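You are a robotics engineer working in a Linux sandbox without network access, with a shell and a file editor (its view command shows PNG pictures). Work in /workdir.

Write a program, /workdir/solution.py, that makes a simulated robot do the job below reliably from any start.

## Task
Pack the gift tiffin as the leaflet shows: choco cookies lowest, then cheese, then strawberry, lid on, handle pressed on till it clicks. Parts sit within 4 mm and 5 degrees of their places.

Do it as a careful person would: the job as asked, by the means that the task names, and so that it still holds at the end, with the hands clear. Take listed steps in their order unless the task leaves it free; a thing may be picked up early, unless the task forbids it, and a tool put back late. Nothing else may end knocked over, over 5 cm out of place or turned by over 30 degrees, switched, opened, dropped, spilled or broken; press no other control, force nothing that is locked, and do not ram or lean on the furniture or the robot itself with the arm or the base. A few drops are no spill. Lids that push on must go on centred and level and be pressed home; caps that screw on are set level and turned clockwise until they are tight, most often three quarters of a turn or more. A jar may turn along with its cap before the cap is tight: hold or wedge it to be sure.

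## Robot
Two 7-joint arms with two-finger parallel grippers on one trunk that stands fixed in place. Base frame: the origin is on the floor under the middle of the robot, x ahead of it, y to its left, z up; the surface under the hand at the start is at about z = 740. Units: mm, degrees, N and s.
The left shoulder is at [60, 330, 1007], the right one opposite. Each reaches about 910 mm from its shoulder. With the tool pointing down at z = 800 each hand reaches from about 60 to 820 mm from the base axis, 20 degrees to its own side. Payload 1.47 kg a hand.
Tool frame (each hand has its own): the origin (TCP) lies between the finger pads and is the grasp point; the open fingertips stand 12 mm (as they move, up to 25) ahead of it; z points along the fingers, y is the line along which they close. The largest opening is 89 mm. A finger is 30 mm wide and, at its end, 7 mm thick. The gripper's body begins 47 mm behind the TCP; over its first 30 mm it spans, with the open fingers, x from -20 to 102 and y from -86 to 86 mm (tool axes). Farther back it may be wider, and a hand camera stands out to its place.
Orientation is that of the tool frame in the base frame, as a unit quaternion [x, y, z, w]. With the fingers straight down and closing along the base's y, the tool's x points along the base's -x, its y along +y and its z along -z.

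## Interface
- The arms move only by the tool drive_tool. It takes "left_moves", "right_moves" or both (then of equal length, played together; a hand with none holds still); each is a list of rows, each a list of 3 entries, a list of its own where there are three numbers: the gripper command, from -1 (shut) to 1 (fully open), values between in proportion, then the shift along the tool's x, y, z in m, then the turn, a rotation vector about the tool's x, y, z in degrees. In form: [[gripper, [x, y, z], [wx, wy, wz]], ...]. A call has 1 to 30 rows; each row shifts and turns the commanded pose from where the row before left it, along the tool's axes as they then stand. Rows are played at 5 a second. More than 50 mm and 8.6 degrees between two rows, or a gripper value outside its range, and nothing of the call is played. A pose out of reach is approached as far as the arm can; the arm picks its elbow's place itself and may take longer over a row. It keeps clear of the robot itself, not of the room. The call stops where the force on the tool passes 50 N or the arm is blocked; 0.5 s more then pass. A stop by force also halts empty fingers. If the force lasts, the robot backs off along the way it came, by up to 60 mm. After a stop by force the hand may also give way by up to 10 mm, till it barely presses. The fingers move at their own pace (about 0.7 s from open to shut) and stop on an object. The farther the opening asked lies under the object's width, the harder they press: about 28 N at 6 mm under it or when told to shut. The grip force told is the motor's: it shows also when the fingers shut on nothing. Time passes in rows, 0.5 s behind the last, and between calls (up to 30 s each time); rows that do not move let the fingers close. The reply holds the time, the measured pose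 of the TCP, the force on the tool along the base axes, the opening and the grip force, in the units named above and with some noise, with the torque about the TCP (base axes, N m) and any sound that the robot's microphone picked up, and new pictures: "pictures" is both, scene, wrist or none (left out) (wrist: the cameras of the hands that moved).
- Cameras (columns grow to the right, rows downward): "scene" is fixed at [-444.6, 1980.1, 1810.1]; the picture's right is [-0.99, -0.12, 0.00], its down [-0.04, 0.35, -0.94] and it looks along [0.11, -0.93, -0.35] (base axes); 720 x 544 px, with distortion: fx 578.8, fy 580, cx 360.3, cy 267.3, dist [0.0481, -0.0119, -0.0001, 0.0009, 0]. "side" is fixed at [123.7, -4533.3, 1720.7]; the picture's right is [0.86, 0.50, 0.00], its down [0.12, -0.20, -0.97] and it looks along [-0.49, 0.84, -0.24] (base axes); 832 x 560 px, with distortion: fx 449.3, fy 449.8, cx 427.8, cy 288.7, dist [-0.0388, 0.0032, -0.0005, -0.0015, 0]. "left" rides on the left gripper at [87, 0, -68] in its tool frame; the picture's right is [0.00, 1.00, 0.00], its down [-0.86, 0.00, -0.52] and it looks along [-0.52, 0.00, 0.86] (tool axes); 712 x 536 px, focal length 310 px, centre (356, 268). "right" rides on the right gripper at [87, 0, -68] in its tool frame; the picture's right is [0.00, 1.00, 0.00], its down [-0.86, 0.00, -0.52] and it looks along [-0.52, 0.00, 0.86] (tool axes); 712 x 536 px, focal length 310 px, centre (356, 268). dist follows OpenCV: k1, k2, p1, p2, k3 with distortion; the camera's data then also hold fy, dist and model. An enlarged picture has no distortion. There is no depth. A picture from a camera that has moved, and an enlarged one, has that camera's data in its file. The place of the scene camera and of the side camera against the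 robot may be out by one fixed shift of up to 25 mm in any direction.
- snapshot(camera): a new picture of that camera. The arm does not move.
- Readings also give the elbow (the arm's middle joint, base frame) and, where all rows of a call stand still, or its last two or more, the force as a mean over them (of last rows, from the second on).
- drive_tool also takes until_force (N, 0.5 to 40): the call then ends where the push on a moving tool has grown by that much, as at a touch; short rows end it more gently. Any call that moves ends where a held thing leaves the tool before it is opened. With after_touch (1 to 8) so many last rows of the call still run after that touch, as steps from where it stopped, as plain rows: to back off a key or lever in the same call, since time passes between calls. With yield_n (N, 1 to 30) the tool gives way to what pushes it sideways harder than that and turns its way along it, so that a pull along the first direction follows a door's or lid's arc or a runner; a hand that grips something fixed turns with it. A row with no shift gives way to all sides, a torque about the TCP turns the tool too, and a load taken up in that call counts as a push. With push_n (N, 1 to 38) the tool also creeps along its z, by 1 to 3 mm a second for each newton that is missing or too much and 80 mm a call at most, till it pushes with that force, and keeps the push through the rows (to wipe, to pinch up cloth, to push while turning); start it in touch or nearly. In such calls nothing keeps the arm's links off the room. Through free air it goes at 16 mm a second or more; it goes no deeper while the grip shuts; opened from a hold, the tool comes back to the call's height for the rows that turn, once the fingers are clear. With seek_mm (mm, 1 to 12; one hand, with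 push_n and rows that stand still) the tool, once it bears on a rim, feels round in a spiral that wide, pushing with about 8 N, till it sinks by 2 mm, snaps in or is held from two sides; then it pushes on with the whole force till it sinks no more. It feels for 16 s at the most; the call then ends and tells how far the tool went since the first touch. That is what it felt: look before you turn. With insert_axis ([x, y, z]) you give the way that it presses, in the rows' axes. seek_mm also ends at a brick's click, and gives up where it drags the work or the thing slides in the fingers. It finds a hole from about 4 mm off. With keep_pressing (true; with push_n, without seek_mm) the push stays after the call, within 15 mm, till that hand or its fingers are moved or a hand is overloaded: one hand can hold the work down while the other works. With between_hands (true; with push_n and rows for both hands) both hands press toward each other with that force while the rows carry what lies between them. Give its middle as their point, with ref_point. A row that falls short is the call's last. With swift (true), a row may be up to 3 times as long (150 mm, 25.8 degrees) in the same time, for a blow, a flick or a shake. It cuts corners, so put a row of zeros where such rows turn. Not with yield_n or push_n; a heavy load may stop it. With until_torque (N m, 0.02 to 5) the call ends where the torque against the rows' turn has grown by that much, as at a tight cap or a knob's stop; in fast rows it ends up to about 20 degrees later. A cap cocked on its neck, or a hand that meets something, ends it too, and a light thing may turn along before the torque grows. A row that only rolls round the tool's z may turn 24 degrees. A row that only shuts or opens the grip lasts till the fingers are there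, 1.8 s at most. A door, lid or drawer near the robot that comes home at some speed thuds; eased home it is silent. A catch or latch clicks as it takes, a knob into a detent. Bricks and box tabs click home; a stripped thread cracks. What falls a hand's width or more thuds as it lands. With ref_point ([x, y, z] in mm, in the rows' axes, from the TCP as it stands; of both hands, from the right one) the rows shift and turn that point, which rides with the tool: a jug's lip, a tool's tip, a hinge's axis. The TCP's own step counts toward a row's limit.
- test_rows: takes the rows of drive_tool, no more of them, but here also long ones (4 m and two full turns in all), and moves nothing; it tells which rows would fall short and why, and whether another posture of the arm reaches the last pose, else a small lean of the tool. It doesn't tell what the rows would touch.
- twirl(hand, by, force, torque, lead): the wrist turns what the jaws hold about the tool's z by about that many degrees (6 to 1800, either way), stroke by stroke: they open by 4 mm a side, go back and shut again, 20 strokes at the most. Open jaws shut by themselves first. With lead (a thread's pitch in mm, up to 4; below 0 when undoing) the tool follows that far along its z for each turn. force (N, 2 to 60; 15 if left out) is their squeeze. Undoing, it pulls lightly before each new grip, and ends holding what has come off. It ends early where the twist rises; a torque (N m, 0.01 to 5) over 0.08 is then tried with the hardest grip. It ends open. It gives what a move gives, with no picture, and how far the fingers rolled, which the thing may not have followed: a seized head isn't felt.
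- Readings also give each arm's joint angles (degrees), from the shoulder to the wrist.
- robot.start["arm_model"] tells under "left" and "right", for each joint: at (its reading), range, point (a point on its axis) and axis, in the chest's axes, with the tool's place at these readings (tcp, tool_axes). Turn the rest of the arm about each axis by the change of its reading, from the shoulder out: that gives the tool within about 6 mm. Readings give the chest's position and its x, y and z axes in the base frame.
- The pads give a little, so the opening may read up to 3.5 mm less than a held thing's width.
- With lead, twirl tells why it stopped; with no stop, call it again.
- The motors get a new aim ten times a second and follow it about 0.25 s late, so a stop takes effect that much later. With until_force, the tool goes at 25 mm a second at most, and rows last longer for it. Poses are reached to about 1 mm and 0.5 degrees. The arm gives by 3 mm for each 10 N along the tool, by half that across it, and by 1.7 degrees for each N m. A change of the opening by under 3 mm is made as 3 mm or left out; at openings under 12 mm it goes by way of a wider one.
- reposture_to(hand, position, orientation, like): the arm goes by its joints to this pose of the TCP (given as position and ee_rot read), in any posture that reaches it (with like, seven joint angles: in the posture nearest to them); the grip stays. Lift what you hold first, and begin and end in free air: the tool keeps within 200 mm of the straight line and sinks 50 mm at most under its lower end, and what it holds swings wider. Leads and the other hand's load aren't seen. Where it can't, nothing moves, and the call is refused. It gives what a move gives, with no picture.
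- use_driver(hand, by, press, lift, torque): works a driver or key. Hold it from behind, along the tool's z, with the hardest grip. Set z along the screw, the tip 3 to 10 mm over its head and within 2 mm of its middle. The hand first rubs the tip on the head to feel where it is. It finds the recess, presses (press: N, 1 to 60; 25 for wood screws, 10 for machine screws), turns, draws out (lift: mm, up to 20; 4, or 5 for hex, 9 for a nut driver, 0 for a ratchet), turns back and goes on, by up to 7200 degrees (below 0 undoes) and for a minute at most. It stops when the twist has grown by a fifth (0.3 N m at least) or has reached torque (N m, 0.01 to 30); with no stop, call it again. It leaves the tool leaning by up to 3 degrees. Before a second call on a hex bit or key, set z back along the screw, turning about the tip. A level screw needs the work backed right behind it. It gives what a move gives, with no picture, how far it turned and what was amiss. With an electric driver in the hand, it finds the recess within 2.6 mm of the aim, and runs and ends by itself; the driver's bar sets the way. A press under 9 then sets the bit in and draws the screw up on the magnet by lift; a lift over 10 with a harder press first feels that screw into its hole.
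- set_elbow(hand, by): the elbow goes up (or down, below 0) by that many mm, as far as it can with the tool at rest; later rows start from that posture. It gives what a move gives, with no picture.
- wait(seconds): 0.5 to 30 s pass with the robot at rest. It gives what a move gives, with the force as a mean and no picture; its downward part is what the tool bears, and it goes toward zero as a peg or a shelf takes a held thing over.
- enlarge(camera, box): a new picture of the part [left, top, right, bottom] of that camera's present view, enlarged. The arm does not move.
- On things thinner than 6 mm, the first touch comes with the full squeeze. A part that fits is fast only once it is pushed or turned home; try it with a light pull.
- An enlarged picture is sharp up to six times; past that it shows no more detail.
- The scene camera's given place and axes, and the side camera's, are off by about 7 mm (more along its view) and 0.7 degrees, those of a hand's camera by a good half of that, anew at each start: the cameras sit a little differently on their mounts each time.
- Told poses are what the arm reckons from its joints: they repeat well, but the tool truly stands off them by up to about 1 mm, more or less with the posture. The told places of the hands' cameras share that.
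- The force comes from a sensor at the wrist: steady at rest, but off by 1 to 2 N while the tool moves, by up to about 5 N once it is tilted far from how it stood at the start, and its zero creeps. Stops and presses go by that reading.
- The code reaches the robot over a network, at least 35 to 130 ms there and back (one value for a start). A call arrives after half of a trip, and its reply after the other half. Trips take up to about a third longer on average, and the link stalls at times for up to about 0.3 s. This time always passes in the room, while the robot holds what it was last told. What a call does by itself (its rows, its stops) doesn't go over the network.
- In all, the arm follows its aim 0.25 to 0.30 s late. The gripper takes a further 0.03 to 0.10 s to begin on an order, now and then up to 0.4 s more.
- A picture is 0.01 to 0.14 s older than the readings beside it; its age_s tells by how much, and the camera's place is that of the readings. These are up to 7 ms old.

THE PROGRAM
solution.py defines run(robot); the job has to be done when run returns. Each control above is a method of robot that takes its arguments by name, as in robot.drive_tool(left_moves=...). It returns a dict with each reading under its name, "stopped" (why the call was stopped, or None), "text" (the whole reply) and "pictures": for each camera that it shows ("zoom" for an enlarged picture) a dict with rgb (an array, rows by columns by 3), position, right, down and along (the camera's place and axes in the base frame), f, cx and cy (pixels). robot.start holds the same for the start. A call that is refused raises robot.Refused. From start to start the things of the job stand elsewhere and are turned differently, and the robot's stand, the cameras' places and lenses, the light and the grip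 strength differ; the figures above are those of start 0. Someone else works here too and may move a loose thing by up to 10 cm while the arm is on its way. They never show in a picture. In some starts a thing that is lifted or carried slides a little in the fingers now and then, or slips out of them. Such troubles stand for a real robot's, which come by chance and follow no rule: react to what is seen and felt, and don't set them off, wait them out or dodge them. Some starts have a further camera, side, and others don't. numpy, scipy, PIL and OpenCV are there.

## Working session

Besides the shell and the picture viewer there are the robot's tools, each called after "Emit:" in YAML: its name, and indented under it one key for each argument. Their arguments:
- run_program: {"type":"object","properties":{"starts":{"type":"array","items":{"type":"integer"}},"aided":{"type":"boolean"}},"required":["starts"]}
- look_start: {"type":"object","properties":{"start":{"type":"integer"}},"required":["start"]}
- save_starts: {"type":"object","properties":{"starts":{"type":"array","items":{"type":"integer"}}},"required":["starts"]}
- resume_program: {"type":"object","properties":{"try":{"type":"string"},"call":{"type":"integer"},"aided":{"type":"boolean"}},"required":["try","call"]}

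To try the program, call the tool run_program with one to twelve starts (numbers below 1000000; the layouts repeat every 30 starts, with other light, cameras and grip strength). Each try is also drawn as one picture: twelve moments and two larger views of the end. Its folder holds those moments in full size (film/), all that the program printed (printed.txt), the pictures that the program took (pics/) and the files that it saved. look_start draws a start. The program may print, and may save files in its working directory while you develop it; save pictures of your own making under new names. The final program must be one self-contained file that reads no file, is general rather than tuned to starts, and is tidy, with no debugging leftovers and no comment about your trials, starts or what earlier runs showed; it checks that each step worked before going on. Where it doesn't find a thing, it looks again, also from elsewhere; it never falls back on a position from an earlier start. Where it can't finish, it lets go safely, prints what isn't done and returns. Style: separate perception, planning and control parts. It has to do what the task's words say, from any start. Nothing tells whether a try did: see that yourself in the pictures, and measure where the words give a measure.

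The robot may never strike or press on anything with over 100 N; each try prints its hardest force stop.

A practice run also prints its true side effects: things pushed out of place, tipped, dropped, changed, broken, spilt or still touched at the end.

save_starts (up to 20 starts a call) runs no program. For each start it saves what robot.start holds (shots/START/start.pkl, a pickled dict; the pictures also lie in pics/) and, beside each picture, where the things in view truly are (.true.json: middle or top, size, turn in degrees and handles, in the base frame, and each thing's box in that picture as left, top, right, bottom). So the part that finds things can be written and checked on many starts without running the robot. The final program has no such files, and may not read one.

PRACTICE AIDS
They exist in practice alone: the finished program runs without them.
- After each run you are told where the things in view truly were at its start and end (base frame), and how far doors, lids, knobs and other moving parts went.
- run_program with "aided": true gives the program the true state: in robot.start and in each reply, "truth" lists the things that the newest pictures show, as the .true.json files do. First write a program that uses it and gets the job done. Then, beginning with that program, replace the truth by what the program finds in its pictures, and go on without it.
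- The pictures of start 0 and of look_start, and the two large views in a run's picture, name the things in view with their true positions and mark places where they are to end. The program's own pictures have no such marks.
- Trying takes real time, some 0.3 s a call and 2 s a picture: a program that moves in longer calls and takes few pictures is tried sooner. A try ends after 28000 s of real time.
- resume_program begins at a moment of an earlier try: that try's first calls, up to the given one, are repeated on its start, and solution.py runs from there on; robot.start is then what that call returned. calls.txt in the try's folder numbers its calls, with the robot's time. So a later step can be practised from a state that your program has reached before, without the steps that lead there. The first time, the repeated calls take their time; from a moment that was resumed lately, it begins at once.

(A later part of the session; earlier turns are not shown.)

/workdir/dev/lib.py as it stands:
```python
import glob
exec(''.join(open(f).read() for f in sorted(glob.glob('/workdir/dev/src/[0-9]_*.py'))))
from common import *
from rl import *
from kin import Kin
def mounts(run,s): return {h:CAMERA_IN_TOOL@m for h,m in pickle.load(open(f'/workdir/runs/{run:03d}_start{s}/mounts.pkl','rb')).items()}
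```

```bash
cd /workdir/dev; cat src/1_geometry.py src/2_shapes.py
```

```text
"""Packs the gift tiffin: three tins with their cookies on the frame, then the lid and the handle.

Units are mm, degrees and N. A pose is a 4 x 4 matrix, in the base frame unless said otherwise.
Sections: geometry, part shapes, perception, planning, control, the job.
"""
import itertools
from contextlib import suppress
from copy import copy
from dataclasses import dataclass, field, replace

import cv2
import numpy as np
from scipy import ndimage
from scipy.optimize import least_squares
from scipy.spatial.distance import cdist
from scipy.spatial.transform import Rotation


class Trouble(Exception):
    """A step did not work out."""


# ======================================================================================
# Geometry
# ======================================================================================

X, Y, Z = np.eye(3)


def unit(vectors):
    return vectors / (np.linalg.norm(vectors, axis=-1, keepdims=True) + 1e-9)


def wrap(angle):
    return (angle + 180) % 360 - 180


def heading(vector):
    return np.degrees(np.arctan2(vector[1], vector[0]))


def rotation(turn):
    return Rotation.from_rotvec(turn, degrees=True).as_matrix()


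def turn_of(pose):
    return Rotation.from_matrix(pose[:3, :3]).as_rotvec(degrees=True)


def turn_between(a, b):
    """The shortest turn that takes direction a to direction b."""
    axis = np.cross(a, b)
    return unit(axis) * np.degrees(np.arctan2(np.linalg.norm(axis), a @ b))


def make_pose(place=(0, 0, 0), turn=(0, 0, 0)):
    pose = np.eye(4)
    pose[:3, :3], pose[:3, 3] = rotation(turn), place
    return pose


def shift(x=0.0, y=0.0, z=0.0):
    return make_pose((x, y, z))


def spin(turn):
    return make_pose(turn=turn)


def inverse(pose):
    return np.linalg.inv(pose)


def transform(pose, points):
    return points @ pose[:3, :3].T + pose[:3, 3]


def distance(a, b):
    return np.linalg.norm(a[:3, 3] - b[:3, 3])


def tilt_of(pose):
    return np.degrees(np.arccos(np.clip(pose[2, 2], -1, 1)))


# ======================================================================================
# Shapes of the parts and of the hand
# ======================================================================================
# An outline is an array with one row for each edge point. Its columns are:
PLACE = slice(0, 3)
TANGENT = slice(3, 6)
OUTWARD = slice(6, 9)     # of a square edge, to tell whether it is hidden; else zeros
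BAR = slice(9, 10)        # the radius of the round bar whose side the edge is; else zero
COLOUR = slice(10, 13)    # the change across it: brightness, red over green, green over blue
ANY_COLOUR, OFF_GREEN, OFF_RIM = (0, 0, 0), (0.05, 1, -0.15), (0.94, 0.12, 0.32)

# Heights count from a part's underside. A hue is (red over green, green over blue).
TABLE, TABLE_HUE, GREEN = 740.0, (0.21, 0.32), (-0.7, 0.49)
FRAME_PLATE, ROD_TOP, ROD_OFFSET = 4.0, 161.0, 57.0
TIN_HEIGHT, TIN_PITCH, TIN_FLOOR, EAR_TOP = 45.0, 42.0, 7.5, 40.0
TIN_WALL, TIN_RADIUS = 43.5, 46.0
COOKIE_HEIGHT, COOKIE_TOP, COOKIE_WIDTH = 24.5, 27.5, 53.5
LID_PLUG, LID_HEIGHT = 6.0, 33.0
HANDLE_LEG, GRIP_RADIUS, SOCKET_DEPTH = 58.0, 9.0, 14.0


def edge_rows(points, tangents, colour=ANY_COLOUR, bar=0.0, outward=(0, 0, 0)):
    rows = np.zeros((len(points), 13))
    rows[:, PLACE], rows[:, TANGENT], rows[:, BAR] = points, tangents, bar
    rows[:, OUTWARD], rows[:, COLOUR] = unit(np.array(outward)), unit(np.array(colour))
    if bar:
        rows = np.repeat(rows, 2, axis=0)
        rows[::2, TANGENT] *= -1
    return rows


def arc(radius, centre, span=(0, 360), axes=(X, Y), outward=(0, 0), step=3, **style):
    """A circle or a part of one; outward is given along its radius and along its axis."""
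    count = max(8, int(np.radians(span[1] - span[0]) * radius / step))
    angles = np.radians(span[0] + (np.arange(count)[:, None] + 0.5) / count * (span[1] - span[0]))
    radial, axis = np.cos(angles) * axes[0] + np.sin(angles) * axes[1], np.cross(*axes)
    return edge_rows(centre + radius * radial, np.cross(axis, radial),
                     outward=outward[0] * radial + outward[1] * axis, **style)


def lines(corners, step=3, **style):
    rows = []
    for a, b in itertools.pairwise(np.array(corners, float)):
        count = max(2, int(np.linalg.norm(b - a) / step))
        points = a + (np.arange(count)[:, None] + 0.5) / count * (b - a)
        rows.append(edge_rows(points, unit(b - a), **style))
    return np.vstack(rows)


def block(centre, size):
    corners = np.array(list(itertools.product((-0.5, 0.5), repeat=3)))
    return np.vstack([lines([centre + a * size, centre + b * size], outward=a + b)
                      for a, b in itertools.combinations(corners, 2) if np.abs(a - b).sum() == 1])


def placed(pose, outline):
    turned = (outline[:, :9].reshape(-1, 3, 3) @ pose[:3, :3].T).reshape(-1, 9)
    turned[:, PLACE] += pose[:3, 3]
    return np.c_[turned, outline[:, 9:]]


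def colourless(outline):
    """The outline as it shows before any background."""
    return np.c_[outline[:, :COLOUR.start], 0 * outline[:, COLOUR]]


def both_ends(*outlines):
    one = np.vstack(outlines)
    return np.vstack([one, placed(spin(180 * Z), one)])


def tab(end, half, z):
    return lines([(50.5, -half, z), (end, -half, z), (end, half, z), (50.5, half, z)], step=2)


@dataclass(eq=False)
class Shape:
    """A part is spotted by its main outline and its hue; the details tell how it is turned.

    core is a cylinder (axis, radius, from, to) that hides the edges behind it; bulk holds
    further points that only count for the room the part takes. The hue is read at the points of
    skin, or else just inside the main outline.
    """
    main: np.ndarray
    hue: tuple
    details: np.ndarray = field(default_factory=lambda: np.zeros((0, 13)))
    main_yaws: range = range(1)
    detail_yaws: range = range(1)
    core: tuple = (Z, 0, 0, 0)
    bulk: np.ndarray = field(default_factory=lambda: np.zeros((0, 13)))
    skin: np.ndarray = None

    def __post_init__(self):
        self.outline = np.vstack([self.main, self.details])
        self.points = np.vstack([self.outline, self.bulk])[:, PLACE]
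        self.middle = self.main[:, PLACE].mean(axis=0)

    def hidden_from(self, eye):
        axis, radius, low, high = self.core
        points = self.outline[:, None, PLACE]
        samples = points + np.arange(0, 125, 5)[:, None] * unit(eye - points)
        along = samples @ axis
        near_axis = (samples ** 2).sum(axis=2) - along ** 2 < radius ** 2
        inside = near_axis & (low < along) & (along < high)
        return inside.any(axis=1) & ~inside[:, 0]


def cookie_shape(colour, hue):
    """The far half of the top cookie's edge and the near half of the paper cup's rim."""
    return Shape(arc(25, COOKIE_HEIGHT * Z, outward=(-1, -0.75), step=2, colour=colour), hue,
                 arc(26.1, 14 * Z, outward=(1, -0.7), step=2, colour=(0.9, -0.3, -0.2)),
                 bulk=arc(26, 0 * Z))


def toppled_tin_shape():
    """A tin that stands on its side like a wheel, open toward y: its green wall and its rim."""
    def circle(radius, y, span, **style):
        return arc(radius, (0, y, TIN_RADIUS), span, (np.sign(y) * X, Z), **style)

    axle = [(0, -17, TIN_RADIUS), (0, 8, TIN_RADIUS)]
    wall = [circle(41.5, -22.3, (25, 155), colour=OFF_GREEN),
            circle(45.5, 19, (25, 155), colour=OFF_GREEN),
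            lines(axle, 2, colour=OFF_GREEN, bar=TIN_RADIUS)]
    bulk = [circle(TIN_RADIUS, y, (0, 360)) for y in (-20, 0.1, 22)]
    bulk += [circle(68, 13, span) for span in ((-40, 40), (140, 220))]    # where the ears may be
    return Shape(np.vstack(wall), GREEN, circle(44.9, 20.7, (0, 360), colour=OFF_RIM, bar=1.7),
                 main_yaws=range(0, 360, 15), core=(Y, 47, -20, 20.5), bulk=np.vstack(bulk),
                 skin=circle(45, 3, (50, 130))[:, PLACE])


def tipped(angle):
    """The stance of a toppled tin that leans by an angle toward its foot."""
    return shift(y=-20) @ spin(angle * X) @ shift(y=20)


def tin_level(number):
    return FRAME_PLATE + number * TIN_PITCH


def rods(above, count=14):
    """The frame's two rods, as far as they show above a height."""
    ends = [(ROD_OFFSET, 0, above + 3), (ROD_OFFSET, 0, ROD_TOP - 5)]
    return both_ends(lines(ends, (ROD_TOP - 8 - above) / count, bar=2.5))


def stack_shape(number, top, hue):
    """The frame with tins on it up to the one with this number, whose top is given."""
    level = tin_level(number)
    return Shape(placed(shift(z=level), top), hue,
                 np.vstack([placed(shift(z=level), EARS), rods(level + EAR_TOP)]),
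                 detail_yaws=range(0, 180, 9), core=(Z, 43, 0, level + TIN_HEIGHT - 4))


EAR_HOLES = np.array([(ROD_OFFSET, 0, EAR_TOP), (-ROD_OFFSET, 0, EAR_TOP)])
EARS = both_ends(tab(68, 9, EAR_TOP), arc(5.3, EAR_HOLES[0], step=2))
TIN = Shape(arc(44.9, (TIN_HEIGHT - 2.4) * Z, colour=OFF_RIM, bar=1.6), (0.1, 0.26), EARS,
            detail_yaws=range(0, 180, 9), core=(Z, 43, 0, TIN_HEIGHT - 4), bulk=arc(45, 0 * Z))
TOPPLED_TIN = toppled_tin_shape()
TOPPLED_FOOT = make_pose((0, -TIN_HEIGHT / 2, TIN_RADIUS), -90 * X)
LID = Shape(arc(47, (LID_PLUG + 1.5) * Z, colour=OFF_GREEN), GREEN,
            arc(9.9, (LID_HEIGHT - 2.3) * Z, outward=(-1, -0.75), step=1.5,
                colour=(0.3, -0.7, 0.6)),
            bulk=arc(41, 0 * Z))
FRAME = Shape(arc(49.8, FRAME_PLATE * Z, colour=(-0.15, 0.6, 0.75)), (0.0, 0.06),
              np.vstack([both_ends(tab(66.8, 9.9, FRAME_PLATE)), rods(12, 20)]),
              detail_yaws=range(0, 180, 6))
STACKS = [stack_shape(number, TIN.main, TIN.hue) for number in range(3)]
LIDDED_STACK = stack_shape(2, placed(shift(z=TIN_HEIGHT - LID_PLUG), LID.main), LID.hue)
COOKIES = {'choco': cookie_shape((0.9, -0.4, 0.05), (0.43, 0.3)),
           'cheese': cookie_shape((-0.25, -0.15, -0.96), (0.42, 1.45)),
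           'strawberry': cookie_shape((-0.45, -0.77, 0.44), (0.79, 0.03))}
HANDLE = Shape(lines([(-30, 0, 0), (30, 0, 0)], colour=(0.3, -0.6, -0.7), bar=GRIP_RADIUS),
               (0.66, 0.81),
               both_ends(arc(7, 34.3 * X, axes=(Y, Z), outward=(1, 1)),
                         arc(19, (38, 0, -19), (0, 90), (X, Z), bar=2.1),
                         lines([(ROD_OFFSET, 0, -19), (ROD_OFFSET, 0, -35)], bar=2.1),
                         block((ROD_OFFSET, 0, 10.5 - HANDLE_LEG), (12.4, 12.4, 20.6))),
               range(0, 180, 10), range(0, 360, 180), (X, GRIP_RADIUS, -33, 33))
LYING, STANDING = make_pose(GRIP_RADIUS * Z, 90 * X), shift(z=HANDLE_LEG)    # of the handle
REST = Shape(lines([(-75, -30, 12), (75, -30, 12), (75, 30, 12), (-75, 30, 12), (-75, -30, 12)],
                   colour=(-0.85, 0, -0.5)), (0.29, 0.57), main_yaws=range(0, 180, 5),
             bulk=both_ends(arc(3, (ROD_OFFSET, 0, 25)),
                            *(lines([(-75, y, 12), (75, y, 12)], 6) for y in range(3, 30, 6))))
RODS = both_ends(lines([(ROD_OFFSET, 0, 0), (ROD_OFFSET, 0, ROD_TOP + 2)], 4))[:, PLACE]

CAMERA_IN_TOOL = make_pose((86.82, 0, -67.6), -31.144 * Y) @ spin(90 * Z)
FULL_OPENING = 89.0


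def fingertip(opening):
    """How far the fingertips stand ahead of the TCP."""
    return np.interp(opening, (0, 20, 54, 70, 89), (24.5, 25, 21.5, 18, 11.5))


def finger_boxes(opening):
    """Both fingers as boxes (lowest corner, highest corner) in the tool frame."""
    gap, tip = opening / 2, fingertip(opening)
    one = np.array([[(-16, gap, tip - 40), (16, gap + 7, tip)],
                    [(-9, gap, tip - 50), (9, gap + 14, tip - 10)],
                    [(-16, gap, tip - 60), (16, gap + 16, tip - 40)],
                    [(-16, gap, tip - 68), (16, gap + 28, tip - 50)],
                    [(-20, gap, tip - 80), (20, max(gap + 42, 62), tip - 60)]])
    return np.vstack([one, np.sort(one * (1, -1, 1), axis=1)])


PAD_EDGES = Shape(np.vstack([lines(line, 1) for y in (-44.35, 44.35) for line in (
    [(-10, y, 10.7), (10, y, 10.7)], [(-14.1, y, 6), (-14.1, y, -22)])]), (0, 0))
PALM_BOX = np.array([(-20, -60, -50), (24, 60, -47)])
BODY_BOXES = np.array([[(-28, -52, -100), (28, 52, -47)], [(-40, -52, -400), (40, 52, -100)],
                       [(-58, -16, -125), (0, 16, -85)], [(0, -6, -135), (90, 6, -90)],
                       [(74, -14, -102), (114, 14, -66)]])
```

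```bash
cd /workdir/dev; cat src/3_perception.py
```

```text
# ======================================================================================
# Perception
# ======================================================================================

COLOUR_AXES = np.array([[1 / 3, 1 / 3, 1 / 3], [2, -2, 0], [0, 2, -2]], np.float32)
ON_LEVEL = (20, 20, 0, 0, 0, 20)    # leeway of a pose: shifts, then turns
ANYHOW = (10, 10, 10, 15, 15, 15)
TWISTED = (3, 1, 3, 5, 8, 10)


def told_pose(picture):
    pose = np.eye(4)
    pose[:3] = np.array([picture[key] for key in ('right', 'down', 'along', 'position')]).T
    return pose


@dataclass
class Camera:
    """A hand's camera: its pose in the tool as told and as calibrated, and its colour cast."""
    hand: str
    told: np.ndarray
    mount: np.ndarray
    cast: tuple = (0, 0, 0)


class View:
    """A picture of a hand camera, taken with the fingers at some opening."""

    def __init__(self, picture, camera, opening):
        self.hand, self.rgb = camera.hand, picture['rgb']
        self.tool = told_pose(picture) @ inverse(camera.told)
        self.pose = self.tool @ camera.mount
        self.focal, self.middle = picture['f'], np.array([picture['cx'], picture['cy']]) - 0.5
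        smooth = cv2.GaussianBlur(self.rgb.astype(np.float32), (0, 0), 0.7)
        self.colours = np.log(smooth + 12) @ COLOUR_AXES.T - np.float32(camera.cast)
        self.open = np.pad(np.ones(np.subtract(self.rgb.shape[:2], 6), np.uint8), 3)
        self.hide_boxes(self.tool, [*finger_boxes(opening), PALM_BOX])

    @property
    def eye(self):
        return self.pose[:3, 3]

    def project(self, points):
        local = (points - self.eye) @ self.pose[:3, :3]
        return self.middle + self.focal * local[..., :2] / np.maximum(local[..., 2:], 5)

    def hide(self, points):
        """Marks what lies behind a convex body as out of sight."""
        if len(points):
            hull = cv2.convexHull(self.project(points).round().astype(np.int32))
            cv2.fillConvexPoly(self.open, hull, 0)
            cv2.polylines(self.open, [hull], True, 0, 6)

    def hide_boxes(self, pose, boxes):
        for box in boxes:
            self.hide(transform(pose, np.array(list(itertools.product(*box.T)))))

    def read(self, points):
        """The colours at a 2-d array of points, and whether these are in sight."""
        pixels = self.project(points).astype(np.float32)
        return (cv2.remap(self.colours, pixels, None, cv2.INTER_LINEAR, None, cv2.BORDER_REPLICATE),
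                cv2.remap(self.open, pixels, None, cv2.INTER_NEAREST) > 0)

    def hues(self, points):
        """The hues at those of the points that are in sight."""
        colours, in_sight = self.read(points[None])
        return colours[in_sight][:, 1:]

    def share_in_sight(self, points):
        return self.read(points[None])[1].mean()

    def worth(self, points):
        """How well points on the table are seen: best from close by and from straight above."""
        way = self.eye - points
        return (300 * way[..., 2] / (way ** 2).sum(axis=-1)) ** 2


# ---- Calibration ----------------------------------------------------------------------

def meeting_depths(baselines, first, second):
    """How far along two unit rays they pass closest to each other."""
    cos = (first * second).sum(axis=1)
    a, b = (baselines * first).sum(axis=1), (baselines * second).sum(axis=1)
    return np.array([a - cos * b, cos * a - b]) / (1 - cos ** 2 + 1e-9)


def match_features(views):
    """Spots seen in two views: the two views' numbers and the two rays in camera axes."""
    sift, spots, matches = cv2.SIFT_create(1500, contrastThreshold=0.015), [], []
    for view in views:
        keys, looks = sift.detectAndCompute(cv2.cvtColor(view.rgb, cv2.COLOR_RGB2GRAY), view.open)
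        pixels = cv2.KeyPoint_convert(keys) - 0.25 - view.middle
        spots.append((unit(np.c_[pixels, np.full(len(keys), view.focal)]), unit(np.sqrt(looks))))
    for i, j in itertools.combinations(range(len(views)), 2):
        likeness = spots[i][1] @ spots[j][1].T
        partner = likeness.argmax(axis=1)
        runner_up, best = np.sort(likeness, axis=1)[:, -2:].T
        first, second = spots[i][0], spots[j][0][partner]
        a, b = first @ views[i].pose[:3, :3].T, second @ views[j].pose[:3, :3].T
        baseline = views[j].eye - views[i].eye
        depths = meeting_depths(baseline, a, b)
        good = ((likeness.argmax(axis=0)[partner] == np.arange(len(partner)))
                & (1 - best < 0.7 * (1 - runner_up))
                & (np.abs((unit(np.cross(baseline, a)) * b).sum(axis=1)) < 0.04)
                & (depths.min(axis=0) > 150) & (depths.max(axis=0) < 2000))
        matches += [(i, j, p, q) for p, q in zip(first[good], second[good])]
    if len(matches) < 100:
        raise Trouble('the hand cameras show too little to be calibrated')
    return [np.array(column) for column in zip(*matches)]


def adjust_mounts(mounts, views, matches, play):
    """The mounts, within about play of these, that make the views agree; and their shared spots."""
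    i, j, first, second = matches
    leeway = np.repeat([(play, 0.4)] * len(mounts) + [(0.5, 0.05)] * len(views), 3, axis=1)

    def corrected(unknowns):
        fixes = [make_pose(row[:3], row[3:]) for row in unknowns.reshape(-1, 6) * leeway]
        return {hand: fix @ mounts[hand] for hand, fix in zip(mounts, fixes)}, fixes[len(mounts):]

    def rays(unknowns):
        cameras, fixes = corrected(unknowns)
        poses = np.array([view.tool @ cameras[view.hand] @ fix for view, fix in zip(views, fixes)])
        a = np.einsum('nij,nj->ni', poses[i, :3, :3], first)
        b = np.einsum('nij,nj->ni', poses[j, :3, :3], second)
        baselines = poses[j, :3, 3] - poses[i, :3, 3]
        normal_a, normal_b = np.cross(baselines, a), np.cross(baselines, b)
        miss = (normal_a * b).sum(axis=1) / np.sqrt((normal_a ** 2 + normal_b ** 2).sum(axis=1))
        spots = poses[i, :3, 3] + a * meeting_depths(baselines, a, b)[0][:, None]
        return miss * views[0].focal, spots

    def residuals(unknowns, tolerance):
        miss = rays(unknowns)[0] / tolerance
        return np.r_[np.sign(miss) * np.sqrt(np.log1p(miss ** 2)) * tolerance / 0.4, unknowns]

    unknowns = np.zeros(leeway.size)
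    for tolerance in (2.4, 0.6):
        unknowns = least_squares(residuals, unknowns, args=(tolerance,), max_nfev=15).x
    miss, spots = rays(unknowns)
    return corrected(unknowns)[0], spots[np.abs(miss) < 0.8]


def trim_mount(mount, views):
    """Shifts a camera's mount so that the open finger pads show where they are."""
    views = [copy(view) for view in views]
    for view in views:
        view.pose, view.open = mount, np.ones_like(view.open)
    fits = [fit_shape(PAD_EDGES, views, shift(*guess), (3, 3, 3, 0, 0, 0), reach=3)
            for guess in itertools.product((-4, 0, 4), repeat=3)]
    best = max(fits, key=lambda fit: fit.main - 0.02 * np.linalg.norm(fit.pose[:3, 3]))
    return inverse(best.pose) @ mount


def calibrate(views):
    """The mount of each hand's camera, and the spots that several views show."""
    matches, told = match_features(views), {view.hand: CAMERA_IN_TOOL for view in views}
    mounts = {hand: trim_mount(mount, [view for view in views if view.hand == hand])
              for hand, mount in adjust_mounts(told, views, matches, 4)[0].items()}
    return adjust_mounts(mounts, views, matches, 0.15)


def colour_cast(views):
    """How a camera's colours are off, going by the table's."""
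    grid = np.mgrid[250:650:10, -300:600:10, TABLE:TABLE + 1].reshape(3, -1).T
    hues = np.vstack([view.hues(grid) for view in views])
    return np.r_[0, np.clip(np.median(hues, axis=0) - TABLE_HUE, -0.25, 0.25)]


# ---- Fitting outlines -----------------------------------------------------------------

@dataclass
class Fit:
    """A measured pose, with the shares of the main outline and of the details that showed."""
    pose: np.ndarray
    main: float
    details: float
    in_sight: float
    views: int
    hue_error: float

    @property
    def score(self):
        return self.main + self.details

    @property
    def good(self):
        return (min(self.main, self.details) > 0.42 and self.score > 1.05 and self.in_sight > 0.3
                and self.hue_error < 0.3)


def trace_edges(view, outline, reach):
    """Seeks the nearest strong edge within reach across each point of a placed outline."""
    sight = view.eye - outline[:, PLACE]
    across = unit(np.cross(outline[:, TANGENT], sight))
    points = outline[:, PLACE] + outline[:, BAR] * across
    grain = max(0.3, np.linalg.norm(sight, axis=1).mean() / view.focal)
    reach = max(reach, 1.5 * grain)
    steps = np.arange(-np.ceil(2 * reach / grain) - 2, np.ceil(2 * reach / grain) + 3) * grain / 2
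    colours, in_sight = view.read(points[:, None] + steps[:, None] * across[:, None])
    slope = 8 * ndimage.gaussian_filter1d(colours, 1.5, axis=1, order=1)
    wanted = outline[:, COLOUR]
    strength = np.where(wanted.any(axis=1)[:, None], np.einsum('nsc,nc->ns', slope, wanted),
                        np.linalg.norm(slope, axis=2))
    left, peak, right = strength[:, :-2], strength[:, 1:-1], strength[:, 2:]
    is_peak = (peak >= left) & (peak > right) & (peak > 0) & in_sight[:, 1:-1]
    merit = is_peak * np.sqrt(np.abs(peak)) * np.exp(-(steps[1:-1] / reach) ** 2)
    best = np.arange(len(points)), merit.argmax(axis=1)
    bend = np.maximum(2 * peak - left - right, 1e-6)
    offsets = steps[1:-1][best[1]] + np.clip(((right - left) / bend)[best], -1, 1) * grain / 4
    facing = (np.cross(across, outline[:, TANGENT]) * outline[:, OUTWARD]).sum(axis=1) > -0.65
    seen = in_sight[:, len(steps) // 2] & facing
    trust = seen * is_peak[best] * np.tanh(np.maximum(peak[best] - 0.02, 0) / 0.13)
    return points, across, offsets, trust, seen, np.full(len(points), grain)


def hue_error(shape, views, pose, rims):
    """How far the hue is off a shape's own; rims is its main outline as each view sees it."""
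    inside = 0.72 * rims + 0.28 * rims.mean(axis=(0, 1))
    if shape.skin is not None:
        inside = [transform(pose, shape.skin)] * len(views)
    hues = np.vstack([view.hues(points) for view, points in zip(views, inside)])
    return np.linalg.norm(np.median(hues, axis=0) - shape.hue) if len(hues) else np.inf


def fit_shape(shape, views, guess, leeway=ON_LEVEL, axes=None, reach=6.0):
    """Pulls a shape from a guessed pose onto the edges in the views. leeway counts in axes."""
    axes = make_pose(guess[:3, 3]) if axes is None else axes
    held, leeway = inverse(axes) @ guess, np.maximum(leeway, 1e-3)
    change, pose = np.zeros(6), guess
    eyes = [transform(inverse(guess), view.eye) for view in views]
    bare = ~np.concatenate([shape.hidden_from(eye) for eye in eyes])
    for width in (reach, reach, reach / 2, 2, 1.2, 1.2):
        outline = placed(pose, shape.outline)
        traced = zip(*(trace_edges(view, outline, width) for view in views))
        points, across, offsets, trust, seen, grain = map(np.concatenate, traced)
        trust, seen = trust * bare, seen & bare
        levers, normals = transform(inverse(axes), points), across @ axes[:3, :3]
        effect = np.c_[normals, np.radians(np.cross(levers, normals))]
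        step = np.zeros(6)
        for tolerance in (width, width / 2, width / 3):
            miss = (offsets - effect @ step) / np.maximum(tolerance, grain / 2)
            weighted = effect.T * trust / (1 + miss ** 2) ** 2 / (0.5 + grain ** 2)
            step = np.linalg.solve(weighted @ effect + np.diag(leeway ** -2.0),
                                   weighted @ offsets - change / leeway ** 2)
        change += step
        pose = axes @ make_pose(change[:3], change[3:]) @ held
    support = trust * np.exp(-((offsets - effect @ step) / (0.8 + 0.6 * grain)) ** 2)
    is_main = np.tile(np.arange(len(outline)) < len(shape.main), len(views))
    main, details = (support[part].sum() / max(seen[part].sum(), 8) for part in (is_main, ~is_main))
    rims = points[is_main].reshape(len(views), -1, 3)
    return Fit(pose, main, details if seen[~is_main].sum() >= 8 else main, seen[is_main].mean(),
               len(views), hue_error(shape, views, pose, rims))


def best_fit(shape, views, guesses, leeway=ON_LEVEL, axes=None, hops=0):
    """The best fit from several guesses and then from so many random hops around the best."""
    best = max((fit_shape(shape, views, guess, leeway, axes) for guess in guesses),
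               key=lambda fit: fit.score)
    for number, hop in enumerate(np.random.default_rng(0).normal(size=(hops, 6))):
        hop *= np.multiply(leeway, 0.7 if number % 2 else 0.25)
        about = make_pose(best.pose[:3, 3]) if axes is None else axes
        guess = about @ make_pose(hop[:3], hop[3:]) @ inverse(about) @ best.pose
        best = max(best, fit_shape(shape, views, guess, leeway, axes), key=lambda fit: fit.score)
    return best


# ---- Searching ------------------------------------------------------------------------

def edge_map(views, low, high, z, cell):
    """Colour slopes along x and along y on a level plane, as the views see it together."""
    grid = np.stack(np.meshgrid(*(np.arange(a, b, cell) for a, b in zip(low, high)), [z],
                                indexing='ij'), axis=-1)[:, :, 0]
    total, weights = 0, 0.02
    for view in views:
        colours, in_sight = view.read(grid)
        slopes = np.array(np.gradient(colours, axis=(0, 1)))
        size = np.sqrt((slopes ** 2).sum(axis=(0, 3)))
        weight = in_sight * view.worth(grid)
        total, weights = total + slopes * (weight / (size + 0.04))[..., None], weights + weight
    return (total / weights[..., None]).astype(np.float32)


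def edge_pattern(outline, half, cell):
    """The edge map that an outline would make, so many cells to each side of its origin."""
    across = np.cross(outline[:, TANGENT], Z)[:, :2]
    rows, columns = np.rint((outline[:, :2] + outline[:, BAR] * across) / cell).T.astype(int)
    pattern = np.zeros((2, 2 * half + 1, 2 * half + 1, 3), np.float32)
    pattern[:, half + rows, half + columns] = across.T[..., None] * outline[:, COLOUR]
    return pattern


def spot_shape(shape, views, low, high, stances, count):
    """The likeliest poses of a shape within a rectangle of the table, in any of the stances."""
    cell = 1.5 if shape.hue == TIN.hue else 2.5
    spread = np.vstack([transform(stance, shape.main[:, PLACE])[:, :2] for stance in stances])
    half = int((np.linalg.norm(spread, axis=1).max() + 10) / cell)
    scores, kinds, poses = [], [], []
    for stance in stances:
        slopes = edge_map(views, np.subtract(low, half * cell), np.add(high, half * cell),
                          TABLE + transform(stance, shape.middle)[2], cell)
        for yaw in shape.main_yaws:
            pattern = edge_pattern(placed(spin(yaw * Z) @ stance, shape.main), half, cell)
            scores.append(sum(cv2.matchTemplate(seen, sought, cv2.TM_CCORR)
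                              for seen, sought in zip(slopes, pattern)))
            kinds.append(make_pose((*low, TABLE), yaw * Z) @ stance)
    score, kind = np.max(scores, axis=0), np.argmax(scores, axis=0)
    for _ in range(count):
        row, column = map(int, np.unravel_index(score.argmax(), score.shape))
        poses.append(shift(cell * row, cell * column) @ kinds[kind[row, column]])
        cv2.circle(score, (column, row), int(45 / cell), -1e3, -1)
    return poses


def best_views(views, points, count=3):
    merits = [view.share_in_sight(points) ** 3 * view.worth(points.mean(axis=0)) for view in views]
    return [views[k] for k in np.argsort(merits)[::-1][:count] if merits[k] >= 0.15 * max(merits)]


def fit_level(shape, views, guess):
    """Fits a shape that stands on the table."""
    rough = fit_shape(shape, views, guess)
    if rough.main < 0.25 or rough.hue_error > 0.4:
        return rough
    slides = (-9, 0, 9) if shape is HANDLE else (0,)
    return best_fit(shape, views, [guess @ make_pose(slide * X, yaw * Z)
                                   for yaw, slide in itertools.product(shape.detail_yaws, slides)])


def fit_lying(shape, views, guess):
    """Fits a handle that lies on either of its sides."""
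    guesses = [guess @ spin(side * X) @ make_pose(slide * X, (a, 0, b)) for side, slide, a, b
               in itertools.product((0, 180), (-9, 0, 9), (-8, 8), (-8, 8))]
    return best_fit(shape, views, guesses, ANYHOW, hops=20)


def fit_toppled(shape, views, guess):
    """Fits a tin that stands on the edge of its foot, however far it leans."""
    axes = guess @ shift(y=-20) @ spin(-tilt_of(guess) * X)
    guesses = [axes @ make_pose((x, y + lean, 0), lean * X) @ inverse(axes) @ guess
               for x, y, lean in itertools.product((-9, 0, 9), repeat=3)]
    return best_fit(shape, views, guesses, (10, 10, 1, 10, 0, 10), axes, hops=40)


def fit_details(shape, views, guess):
    """Fits a leaning shape of which only the turn about its axis is still unknown."""
    guesses = [guess @ spin(yaw * Z) for yaw in shape.detail_yaws]
    return best_fit(shape, views, guesses, ANYHOW, hops=20)


def fit_leaning(shape, views, guess):
    """Fits a round shape that leans a little, first by its rim alone."""
    middle = make_pose(shape.middle)
    rim = Shape(colourless(placed(inverse(middle), shape.main)), shape.hue)
    guesses = [guess @ middle @ make_pose((x, y, 0), rotation(yaw * Z) @ (20 * X)) for x, y, yaw
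               in itertools.product((-7, 0, 7), (-7, 0, 7), range(0, 360, 60))]
    pose = best_fit(rim, views, guesses, ANYHOW, hops=30).pose @ inverse(middle)
    if pose[2, 3] < TABLE + 2 and tilt_of(pose) < 4:
        return fit_level(shape, views, shift(*pose[:2, 3], TABLE))
    return fit_details(shape, views, pose)


def find_shape(shape, views, low, high, count, dropped=False):
    """Good fits of a shape within a rectangle, the best first.

    A dropped part may lean or have toppled; that is believed only if two views show it.
    """
    searches = {fit_level: [STANDING if shape is HANDLE else np.eye(4)]}
    if shape is HANDLE:
        searches[fit_lying] = [shift(z=level) @ LYING for level in (0, 8, 16)]
    elif shape is TOPPLED_TIN:
        searches, count = {fit_toppled: [tipped(angle) for angle in (0, 22, 44)]}, count + 3
    elif dropped and shape in (TIN, LID):
        searches[fit_leaning] = [shift(z=level) for level in (5, *range(15, 160, 15))]
    rated = []
    for fitter, stances in searches.items():
        for guess in spot_shape(shape, views, low, high, stances, count):
            fit = fitter(shape, best_views(views, transform(guess, shape.points)), guess)
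            doubtful = dropped and (fitter is fit_leaning or shape is TOPPLED_TIN)
            if fit.good and (fit.views * fit.in_sight > 1.5 or not doubtful):
                rated.append((fit.score - 0.1 * doubtful, fit))
    return [fit for _, fit in sorted(rated, key=lambda pair: -pair[0])]


def find_leaflet(spots):
    """Points all over the leaflet, from the spots that lie on a board which leans back."""
    lean, width, height = 0.58, 430, 265
    spots = spots[(spots[:, 2] > TABLE + 30) & (spots[:, 2] < TABLE + height) & (spots[:, 0] > 400)]
    best = np.zeros((0, 2)), 0
    for yaw in np.arange(-45, 45, 0.5):
        local = (spots - TABLE * Z) @ rotation(yaw * Z)
        foot = local[:, 0] - lean * local[:, 2]
        counts, limits = np.histogram(foot, np.arange(300, 1200, 4))
        on_board = np.abs(foot - limits[counts.argmax()] - 2) < 4
        if on_board.sum() > len(best[0]):
            best = np.c_[foot, local[:, 1]][on_board], yaw
    if len(best[0]) < 30:
        return np.zeros((0, 3))
    foot, (right, left) = best[0][:, 0].mean(), np.percentile(best[0][:, 1], (1, 99))
    y, z = np.mgrid[min(right, left - width + 20):max(left, right + width - 20):10, 0:height + 6:10]
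    board = np.c_[foot + lean * z.ravel(), y.ravel(), z.ravel()]
    return transform(make_pose(TABLE * Z, best[1] * Z), board)


def measure_held(shape, views, expected):
    """The fit of a part in the fingers of the first view's hand, with its pose in that tool."""
    leeway = np.array({TIN: (0.3, 0, 5, 0.1, 8, 3), LID: (5, 0, 4, 0.1, 8, 0),
                       HANDLE: (6, 0.1, 5, 6, 8, 0.3)}.get(shape, (5, 0, 4, 0, 0, 0)))
    slides = range(0, 26 if shape is TIN else 11, 5)
    if shape in COOKIES.values():
        shape = replace(shape, main=colourless(shape.main))
    elif len(views) > 1:
        shape = Shape(colourless(shape.outline), shape.hue, core=shape.core)
    tool = views[0].tool
    pads = tool @ shift(y=expected[1, 3], z=14)
    guesses = [tool @ shift(z=slide) @ expected for slide in slides]
    unmoved = fit_shape(shape, views, guesses[0], leeway / 4, pads, 2)
    slid = best_fit(shape, views, guesses, leeway, pads, hops=30)
    fit = slid if slid.main > 0.55 and slid.score > unmoved.score + 0.1 else unmoved
    if fit.score < 1:
        fit = best_fit(shape, views, guesses, np.maximum(leeway, TWISTED), pads, hops=40)
    fit.pose = inverse(tool) @ fit.pose
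    return fit


def came_along(shape, view, held, left_at):
    """Whether a part shows in the fingers rather than where they were to leave it."""
    along, behind = (fit_shape(shape, [view], pose, (1, 1, 1, 0, 0, 0), reach=2)
                     for pose in (view.tool @ held, left_at))
    return along.score > max(behind.score, 1.0)


def fit_rods(carrier, views, sides):
    """The carrier's fit by the rods at these of its sides (1, -1) alone."""
    rows = carrier.shape.details
    rows = rows[(rows[:, BAR.start] > 0) & np.isin(np.sign(rows[:, 0]), sides)]
    bars = Shape(rows, carrier.shape.hue, core=carrier.shape.core)
    fits = [fit_shape(bars, views, carrier.pose @ shift(*guess), (1, 1, 0, 0, 0, 1), reach=2)
            for guess in itertools.product(range(-4, 5, 2), repeat=2)]
    return max(fits, key=lambda fit: fit.main - 0.015 * distance(fit.pose, carrier.pose))


def measure_rods(carrier, views):
    """The frame's pose by its two rods; what sits on them has some play."""
    fits = [fit_rods(carrier, views, side) for side in (1, -1)]
    a, b = transform(fits[0].pose, ROD_OFFSET * X), transform(fits[1].pose, -ROD_OFFSET * X)
    fainter = min(fits, key=lambda fit: fit.main)
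    return replace(fainter, pose=make_pose((a + b) / 2, heading(a - b) * Z))


def anchor(view, carrier):
    """Shifts a far view so that it shows the carrier's rods where they stand."""
    fit = fit_rods(carrier, [view], (1, -1))
    if fit.main > 0.4:
        view.pose = make_pose(carrier.place - fit.pose[:3, 3]) @ view.pose


# ---- What stands where ----------------------------------------------------------------

WORK_AREA = (150, -520), (860, 880)
STRAY = 130    # how far around its last place a thing is sought first


@dataclass(eq=False)
class Thing:
    name: str
    shape: Shape
    pose: np.ndarray = None
    sure: bool = True        # whether it has been seen since it was last touched
    pressed: bool = False    # whether it has been pressed home
    misses: int = 0          # how often it stopped above its seat
    checks: int = 0          # how often it was measured at its seat

    @property
    def place(self):
        return self.pose[:3, 3]

    @property
    def points(self):
        return transform(self.pose, self.shape.points)

    def apart_from(self, other):
        return np.linalg.norm((self.place - other.place)[:2])


class Scene:
    """The things on the table. The carrier is known by whatever is uppermost on it."""

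    def __init__(self):
        self.carrier = Thing('carrier', FRAME, sure=False)
        self.tins = [Thing('tin', TIN) for _ in COOKIES]
        self.cookies = [Thing(f'{name} cookies', shape) for name, shape in COOKIES.items()]
        self.lid, self.handle = Thing('lid', LID), Thing('handle', HANDLE)
        self.rest = Thing('handle rest', REST)
        self.on_table = [self.carrier, *self.tins, *self.cookies, self.lid, self.handle, self.rest]
        self.leaflet = np.zeros((0, 3))
        self.table = None    # two corners of the part of its top that things were seen to stand on
        self.tins_packed = 0

    def packing_order(self):
        return [*itertools.chain(*zip(self.tins, self.cookies)), self.lid, self.handle]

    def seat_of(self, part):
        """The pose in which a part ends on the carrier as it stands."""
        top_tin = tin_level(self.tins_packed - 1)
        height = {TIN: top_tin + TIN_PITCH, LID: top_tin + TIN_HEIGHT - LID_PLUG,
                  HANDLE: ROD_TOP - SOCKET_DEPTH + HANDLE_LEG}.get(part.shape, top_tin + TIN_FLOOR)
        yaw = heading(self.carrier.pose[:, 0])
        return make_pose((*self.carrier.place[:2], TABLE + height), yaw * Z)

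    def carrier_with(self, part):
        """The carrier as it will look with a part in its seat."""
        if part.shape is TIN:
            return replace(self.carrier, shape=STACKS[self.tins_packed])
        if part.shape is LID:
            return replace(self.carrier, shape=LIDDED_STACK)
        return replace(self.carrier)

    def note_packed(self, part):
        self.on_table.remove(part)
        self.carrier.shape = self.carrier_with(part).shape
        self.tins_packed += part.shape is TIN

    def known(self):
        return [thing for thing in self.on_table if thing.pose is not None]

    def obstacles(self, but=None):
        return np.vstack([self.leaflet, transform(self.carrier.pose, RODS),
                          *(thing.points for thing in self.known() if thing is not but)])

    def locate(self, thing, views, anywhere=False):
        """Seeks a thing around its last place, or anywhere; tells whether it was found."""
        low, high = WORK_AREA if anywhere else (thing.place[:2] - STRAY, thing.place[:2] + STRAY)
        alike = [transform(other.pose, other.shape.middle) for other in self.known()
                 if other.pose is not thing.pose and other.shape.hue == thing.shape.hue]
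        dropped = anywhere and thing.pose is not None
        for fit in find_shape(thing.shape, views, low, high, 2 + len(alike), dropped):
            middle = transform(fit.pose, thing.shape.middle)
            if all(np.hypot(*(middle - other)[:2]) > 70 or middle[2] > other[2] + 10
                   for other in alike):
                thing.pose = fit.pose
                return True
        return False

    def locate_lost(self, thing, views):
        """Seeks a thing anywhere, a tin also on its side; tells whether it was found."""
        if thing in self.tins:
            toppled, thing.shape = replace(thing, shape=TOPPLED_TIN), TIN
            if self.locate(toppled, views, anywhere=True) and tilt_of(toppled.pose) < 62:
                if tilt_of(toppled.pose) < 20:
                    thing.shape, thing.pose = TOPPLED_TIN, toppled.pose
                else:    # it can still be taken by its wall
                    views = best_views(views, toppled.points)
                    thing.pose = fit_details(TIN, views, toppled.pose @ TOPPLED_FOOT).pose
                return True
        return self.locate(thing, views, anywhere=True)

    def measure_carrier(self, carrier, views):
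        """Measures a carrier by its rods, also if it has been moved; tells whether it was seen."""
        fit = measure_rods(carrier, views)
        if fit.main < 0.7:
            if not self.follow(carrier, views):
                return False
            fit = measure_rods(carrier, views)
        carrier.pose = fit.pose
        return True

    def locate_in_seat(self, part, views):
        fit = best_fit(part.shape, views, [self.seat_of(part)], (5, 5, 1, 1, 1, 5), hops=12)
        seen = fit.good and (fit.pose - self.seat_of(part))[2, 3] > -10    # else it's one below
        if seen:
            part.pose = fit.pose
            part.checks += 1
        return seen

    def follow(self, thing, views):
        """Measures a thing anew, also if it has been moved; tells whether it was seen."""
        leeway = (10, 10, 1, 1, 1, 10) if thing.shape is HANDLE else ON_LEVEL
        fit = fit_shape(thing.shape, views, thing.pose, leeway)
        if fit.good and (fit.score > 1.3 and fit.details > 0.55 or thing.shape is TOPPLED_TIN):
            thing.pose = fit.pose
            return True
        return self.locate(thing, views)

    def refresh(self, views, but=None):
        """Notices things in plain sight that no longer stand where they did."""
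        for thing in self.known():
            plain = [view for view in views
                     if view.share_in_sight(thing.points) > 0.9 and view.worth(thing.place) > 0.2]
            if plain and thing is not but:
                fit = fit_shape(thing.shape, plain, thing.pose)
                gone = not fit.good or distance(fit.pose, thing.pose) > 5
                if gone and self.locate(thing, plain):
                    thing.sure = thing not in (self.carrier, self.handle)
```

```bash
cd /workdir/dev; cat side.py; cat rec.py; cat lg.sh; ls /workdir; ls /workdir/dev
```

```text
from lib import *
def views_of(run,s):
    R=load(run,s); M=mounts(run,s); d=f'/workdir/runs/{run:03d}_start{s}'
    st=pickle.load(open(d+'/start.pkl','rb')) if glob.glob(d+'/start.pkl') else R[0][2]
    tp=lambda r,h: make_pose(r[h+'_position'],Rotation.from_quat(r[h+'_ee_rot']).as_rotvec(degrees=True))
    C={h:Camera(h,inverse(tp(st,h))@told_pose(st['pictures'][h]),M[h]) for h in HANDS}
    shots=[]; last=st
    for n,(name,k,r) in enumerate(R):
        if isinstance(r,str): continue
        if name=='snapshot': shots.append((n,r['pictures'][k['camera']],k['camera'],last[k['camera']+'_grip_width'],r.get('truth')))
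        elif 'left_grip_width' in r: last=r
    for h in HANDS: C[h].cast=colour_cast([View(p,C[h],w) for n,p,hh,w,t in shots[:10] if hh==h])
    V={}
    for n,p,h,w,t in shots: V[n]=View(p,C[h],w); V[n].truth=t
    return V
def crop(v,c,r=75,size=300,im=None):
    u=v.project(np.array(c,float)); k=r*v.focal/((np.array(c)-v.eye)@v.pose[:3,2]); s=size/2/k
    return cv2.warpAffine(v.rgb if im is None else im,np.array([[s,0,size/2-s*u[0]],[0,s,size/2-s*u[1]]]),(size,size),flags=cv2.INTER_CUBIC), (lambda P: (v.project(P)-u)*s+size/2)
def sheet(ims,cols,f='/tmp/a.png'):
    while len(ims)%cols: ims.append(0*ims[0])
    cv2.imwrite(f,np.vstack([np.hstack(ims[i:i+cols]) for i in range(0,len(ims),cols)])[...,::-1])


# ---- practice recorder (development builds only) ----
import pickle as _pickle, time as _time, traceback as _tb, sys as _sys
np.set_printoptions(suppress=True, precision=1, linewidth=200)
_log = open('log.txt', 'w', buffering=1)
def _p(*a): print(*a, file=_log)
class _Rec:
    n = 0; truth = None; rig = None
    def __init__(s, r):
        s.r, s.start, s.Refused = r, r.start, r.Refused
        s.f = open('rec.pkl', 'wb'); _pickle.dump(('start', {}, r.start), s.f)
    def __getattr__(s, name):
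        def call(**k):
            _Rec.n += 1
            try: rep = getattr(s.r, name)(**k)
            except s.Refused as e:
                _pickle.dump((name, k, 'REFUSED ' + str(e)), s.f); _p('!', _Rec.n, name, 'REFUSED', e); raise
            _pickle.dump((name, k, rep), s.f); s.f.flush()
            if rep.get('truth'): _Rec.truth = rep['truth'] + [t for t in _Rec.truth or [] if t['name'] not in [u['name'] for u in rep['truth']]]
            if 'left_position' in rep:
                heard = [l for l in rep['text'].splitlines() if l.startswith('heard')]
                st = rep['stopped'] or ''; st = 'TOUCH' if 'as was asked' in st else 'LEFT-TOOL' if 'left the tool' in st else st[:120]
                for h in HANDS:
                    if h + '_moves' in k or k.get('hand') == h or (name == 'wait' and h == 'left'):
                        e = inverse(_Rec.rig.aim[h]) @ make_pose(rep[h + '_position'], Rotation.from_quat(rep[h + '_ee_rot']).as_rotvec(degrees=True))
                        _p('!' if heard or st not in ('', 'TOUCH') else '+' if st or name != 'drive_tool' else '.', '%d t%.0f %s %s n%d' % (_Rec.n, rep['time'], name[:5], h[0], len(k.get(h + '_moves', []))), np.array(rep[h + '_position']), 'e', rep[h + '_position'] - _Rec.rig.aim[h][:3, 3], '%.1f' % np.linalg.norm(turn_of(e)), 'F', np.array(rep[h + '_wrist_force']), 'w', rep[h + '_grip_width'], rep[h + '_gripper_force'], st, *heard, '| q', np.round(rep[h + '_joint angles']).astype(int), 'el', round(rep[h + '_elbow'][2]))
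            return rep
        return call
_ri = Rig.__init__
def _init(self, r): _ri(self, r); _Rec.rig = self
Rig.__init__ = _init
_N = {FRAME: 'frame', TOPPLED_TIN: 'enamel tin', TIN: 'enamel tin', LIDDED_STACK: 'frame', **dict.fromkeys(STACKS, 'frame'), LID: 'lid', HANDLE: 'carrying', REST: 'rest', **{v: k for k, v in COOKIES.items()}}
def _terr(S, pose):
    ts = [t for t in _Rec.truth or [] if _N.get(S, '?') in t['name']]
    if not ts: return ''
    c = transform(pose, np.array([0, 0, {HANDLE: -24.5, TOPPLED_TIN: 46, FRAME: 80.5, TIN: 22.5, LIDDED_STACK: 80.5, **dict.fromkeys(STACKS, 80.5), LID: 16.5}.get(S, 14)]))
    t = min(ts, key=lambda t: np.linalg.norm(c - t['centre']))
    dy = (heading(pose[:3, 0]) - t['yaw'] + 90) % 180 - 90 if S in (TIN, LIDDED_STACK, *STACKS, FRAME, HANDLE, REST) else 0
    return 'ERR %s yaw %.1f tilt %.1f/%d' % (c - t['centre'], dy, tilt_of(pose), t['tilt'])
def _draw(view, shape, pose, name):
    im = view.rgb.copy()
    p, a, o, t, seen, g = trace_edges(view, placed(pose, shape.outline), 1.2)
    for u, tt, ss in zip(view.project(p), t, seen & ~shape.hidden_from(transform(inverse(pose), view.eye))):
        if ss: cv2.circle(im, tuple((u * 16).astype(int)), 18, (255, 0, 0) if tt > 0.5 else (0, 0, 255), -1, cv2.LINE_AA, 4)
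    cv2.imwrite(f'o{_Rec.n:03d}_{name}.jpg', im[..., ::-1])
_fs = lambda f: '%.2f %.2f vis %.2f hue %.2f' % (f.main, f.details, f.in_sight, f.hue_error)
_fit = fit_shape
def fit_shape(shape, views, guess, *a, **k):
    f = _fit(shape, views, guess, *a, **k); who = _sys._getframe(1).f_code.co_name
    if who not in ('best_fit', '<genexpr>', '<listcomp>', 'fit_level', 'refresh', 'trim_mount', 'measure_held', 'fit_rods') and _sys._getframe(2).f_code.co_name != '<genexpr>':
        _p('+', _Rec.n, 'fit', who, _N.get(shape, len(views)), _fs(f), 'moved', (f.pose - guess)[:3, 3], _terr(FRAME if who == 'measure_rods' else shape, f.pose)); _draw(views[0], shape, f.pose, who)
    return f
_mr = measure_rods
def measure_rods(carrier, views):
    f = _mr(carrier, views)
    _p('+' if f.main > 0.75 else '!', _Rec.n, 'fit measure_rods', len(views), _fs(f), 'moved', (f.pose - carrier.pose)[:3, 3], _terr(FRAME, f.pose))
    for i, v in enumerate(views): _draw(v, carrier.shape, f.pose, 'rods%d' % i)
    return f
_bf = best_fit
def best_fit(shape, views, guesses, *a, **k):
    f = _bf(shape, views, guesses, *a, **k); who = _sys._getframe(1).f_code.co_name
    if who not in ('measure_held', 'fit_level', 'fit_lying', 'fit_leaning'):
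        _p('+', _Rec.n, 'best', who, _N.get(shape), _fs(f), 'moved', (f.pose - guesses[0])[:3, 3], 'tilt %.1f' % tilt_of(f.pose), _terr(shape, f.pose)); _draw(views[0], shape, f.pose, who)
    return f
_mh = measure_held
def measure_held(shape, views, expected, *a, **k):
    f = _mh(shape, views, expected, *a, **k); dl = shift(z=-14) @ f.pose @ inverse(expected) @ shift(z=14); P = views[0].tool @ f.pose
    _p('!' if np.abs(dl[:3, 3]).max() > 2.5 or np.abs(turn_of(dl)).max() > 3.5 or f.score < 1.2 else '+', _Rec.n, 'held', _N[shape], _fs(f), 'slid', dl[:3, 3], turn_of(dl), _terr(shape, P))
    for i, v in enumerate(views): _draw(v, shape, P, 'held%d' % i)
    return f
_ca = came_along
def came_along(shape, view, held, left_at):
    r = _ca(shape, view, held, left_at)
    _p('!' if r else '+', _Rec.n, 'came_along', r, *[_fs(_fit(shape, [view], pose, (1, 1, 1, 0, 0, 0), reach=2)) for pose in (view.tool @ held, left_at)]); return r
_loc = Scene.locate
def _locate(self, thing, views, *a, **k):
    b = thing.pose; r = _loc(self, thing, views, *a, **k)
    _p('!' if (b is not None or not r) and (r or _sys._getframe(1).f_code.co_name not in ('hunt', 'refresh')) else '.', _Rec.n, 'locate', thing.name, r, _sys._getframe(1).f_code.co_name, *([thing.place, 'moved %.0f' % distance(b, thing.pose) if b is not None else '', _terr(thing.shape, thing.pose)] if r else []))
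    if b is not None: _draw(views[0], thing.shape, thing.pose, 'locate')
    return r
Scene.locate = _locate
def _wrap(n):
    f = getattr(Packer, n)
    def g(self, *a, **k):
        _p('>' if n in ('pick', 'seat', 'hand_over', 'recover') else '!', _Rec.n, n, *[x.name if isinstance(x, Thing) else x for x in a if isinstance(x, (str, Thing, bool))])
        return f(self, *a, **k)
    setattr(Packer, n, g)
for _n in ('pick', 'hunt', 'lay_down', 'hand_over', 'seat', 'recover', 'nudge', 'set_upright', 'push_home'):
    if hasattr(Packer, _n): _wrap(_n)
def _ti(self, *a): _p('!', _Rec.n, 'TROUBLE', *a); Exception.__init__(self, *a)
Trouble.__init__ = _ti
_run = run
def run(robot):
    t = _time.process_time()
    try: _run(_Rec(robot))
    except Exception: _p('!', _tb.format_exc()); print(_tb.format_exc().splitlines()[-1][-90:])
    _pickle.dump({h: inverse(CAMERA_IN_TOOL) @ m.mount for h, m in _Rec.rig.cameras.items()}, open('mounts.pkl', 'wb'))
    print('cpu', round(_time.process_time() - t))
#!/bin/bash
# lg.sh RUN START [classes] [from] [to]
for d in /workdir/runs/$(printf %03d $1)_start$2; do echo "== $(basename $d)"; awk -v c="${3:-!}" -v a=${4:-0} -v b=${5:-99999} 'index(c,$1)&&length($1)==1&&$2+0>=a&&$2+0<=b' $d/log.txt | sed 's/| q.*//; s/  */ /g; s/\[ /[/g; s/ \]/]/g' | cut -c1-200; done
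dev
pics
runs
shots
solution.py
start0
a.png
b.png
base.py
bc.py
bh.py
bhue.py
bs.py
bs2.py
build.sh
c.png
cache_30.pkl
cache_31.pkl
cache_32.pkl
cache_33.pkl
cache_34.pkl
cache_35.pkl
cache_36.pkl
cache_37.pkl
cache_38.pkl
cache_39.pkl
cache_40.pkl
cache_41.pkl
cal1.pkl
cal1.py
cal2.py
calerr.pkl
cases.py
cerr.py
colours.py
common.py
dims.py
dr.py
drops.py
e.py
e1.py
e2.py
e3.py
e4.py
e5.py
ed.py
edge.py
ev.py
exp_drop.py
geo.py
handles.png
held.pkl
hue.py
inj1.py
inj2.py
inj3.py
inj4.py
inj5.py
inj6.py
inj_res.py
kin.py
lay.py
lg.sh
lib.py
log.txt
mc.py
mont.py
o1
o1.txt
o2
o2.txt
offs.py
out
rec.py
regress.py
rel.py
replay.py
res.py
rl.py
side.pkl
side.py
solution_clean_029.py
src
src_v1
src_v2
src_v3
src_v4
src_v5
src_v6
src_v7
src_v8
steep.py
t1.py
t2.py
t3.py
t4.py
t45.py
t5.py
t6.py
t7.py
t8.py
t_cal.py
t_cal2.py
t_cal3.py
t_cal4.py
t_held.py
t_rods.py
t_rods2.py
t_rods3.py
t_rods4.py
tile.py
tk.py
tl.py
tp.py
tpad.py
tt.py
tz.py
x1.py
x2.py
```

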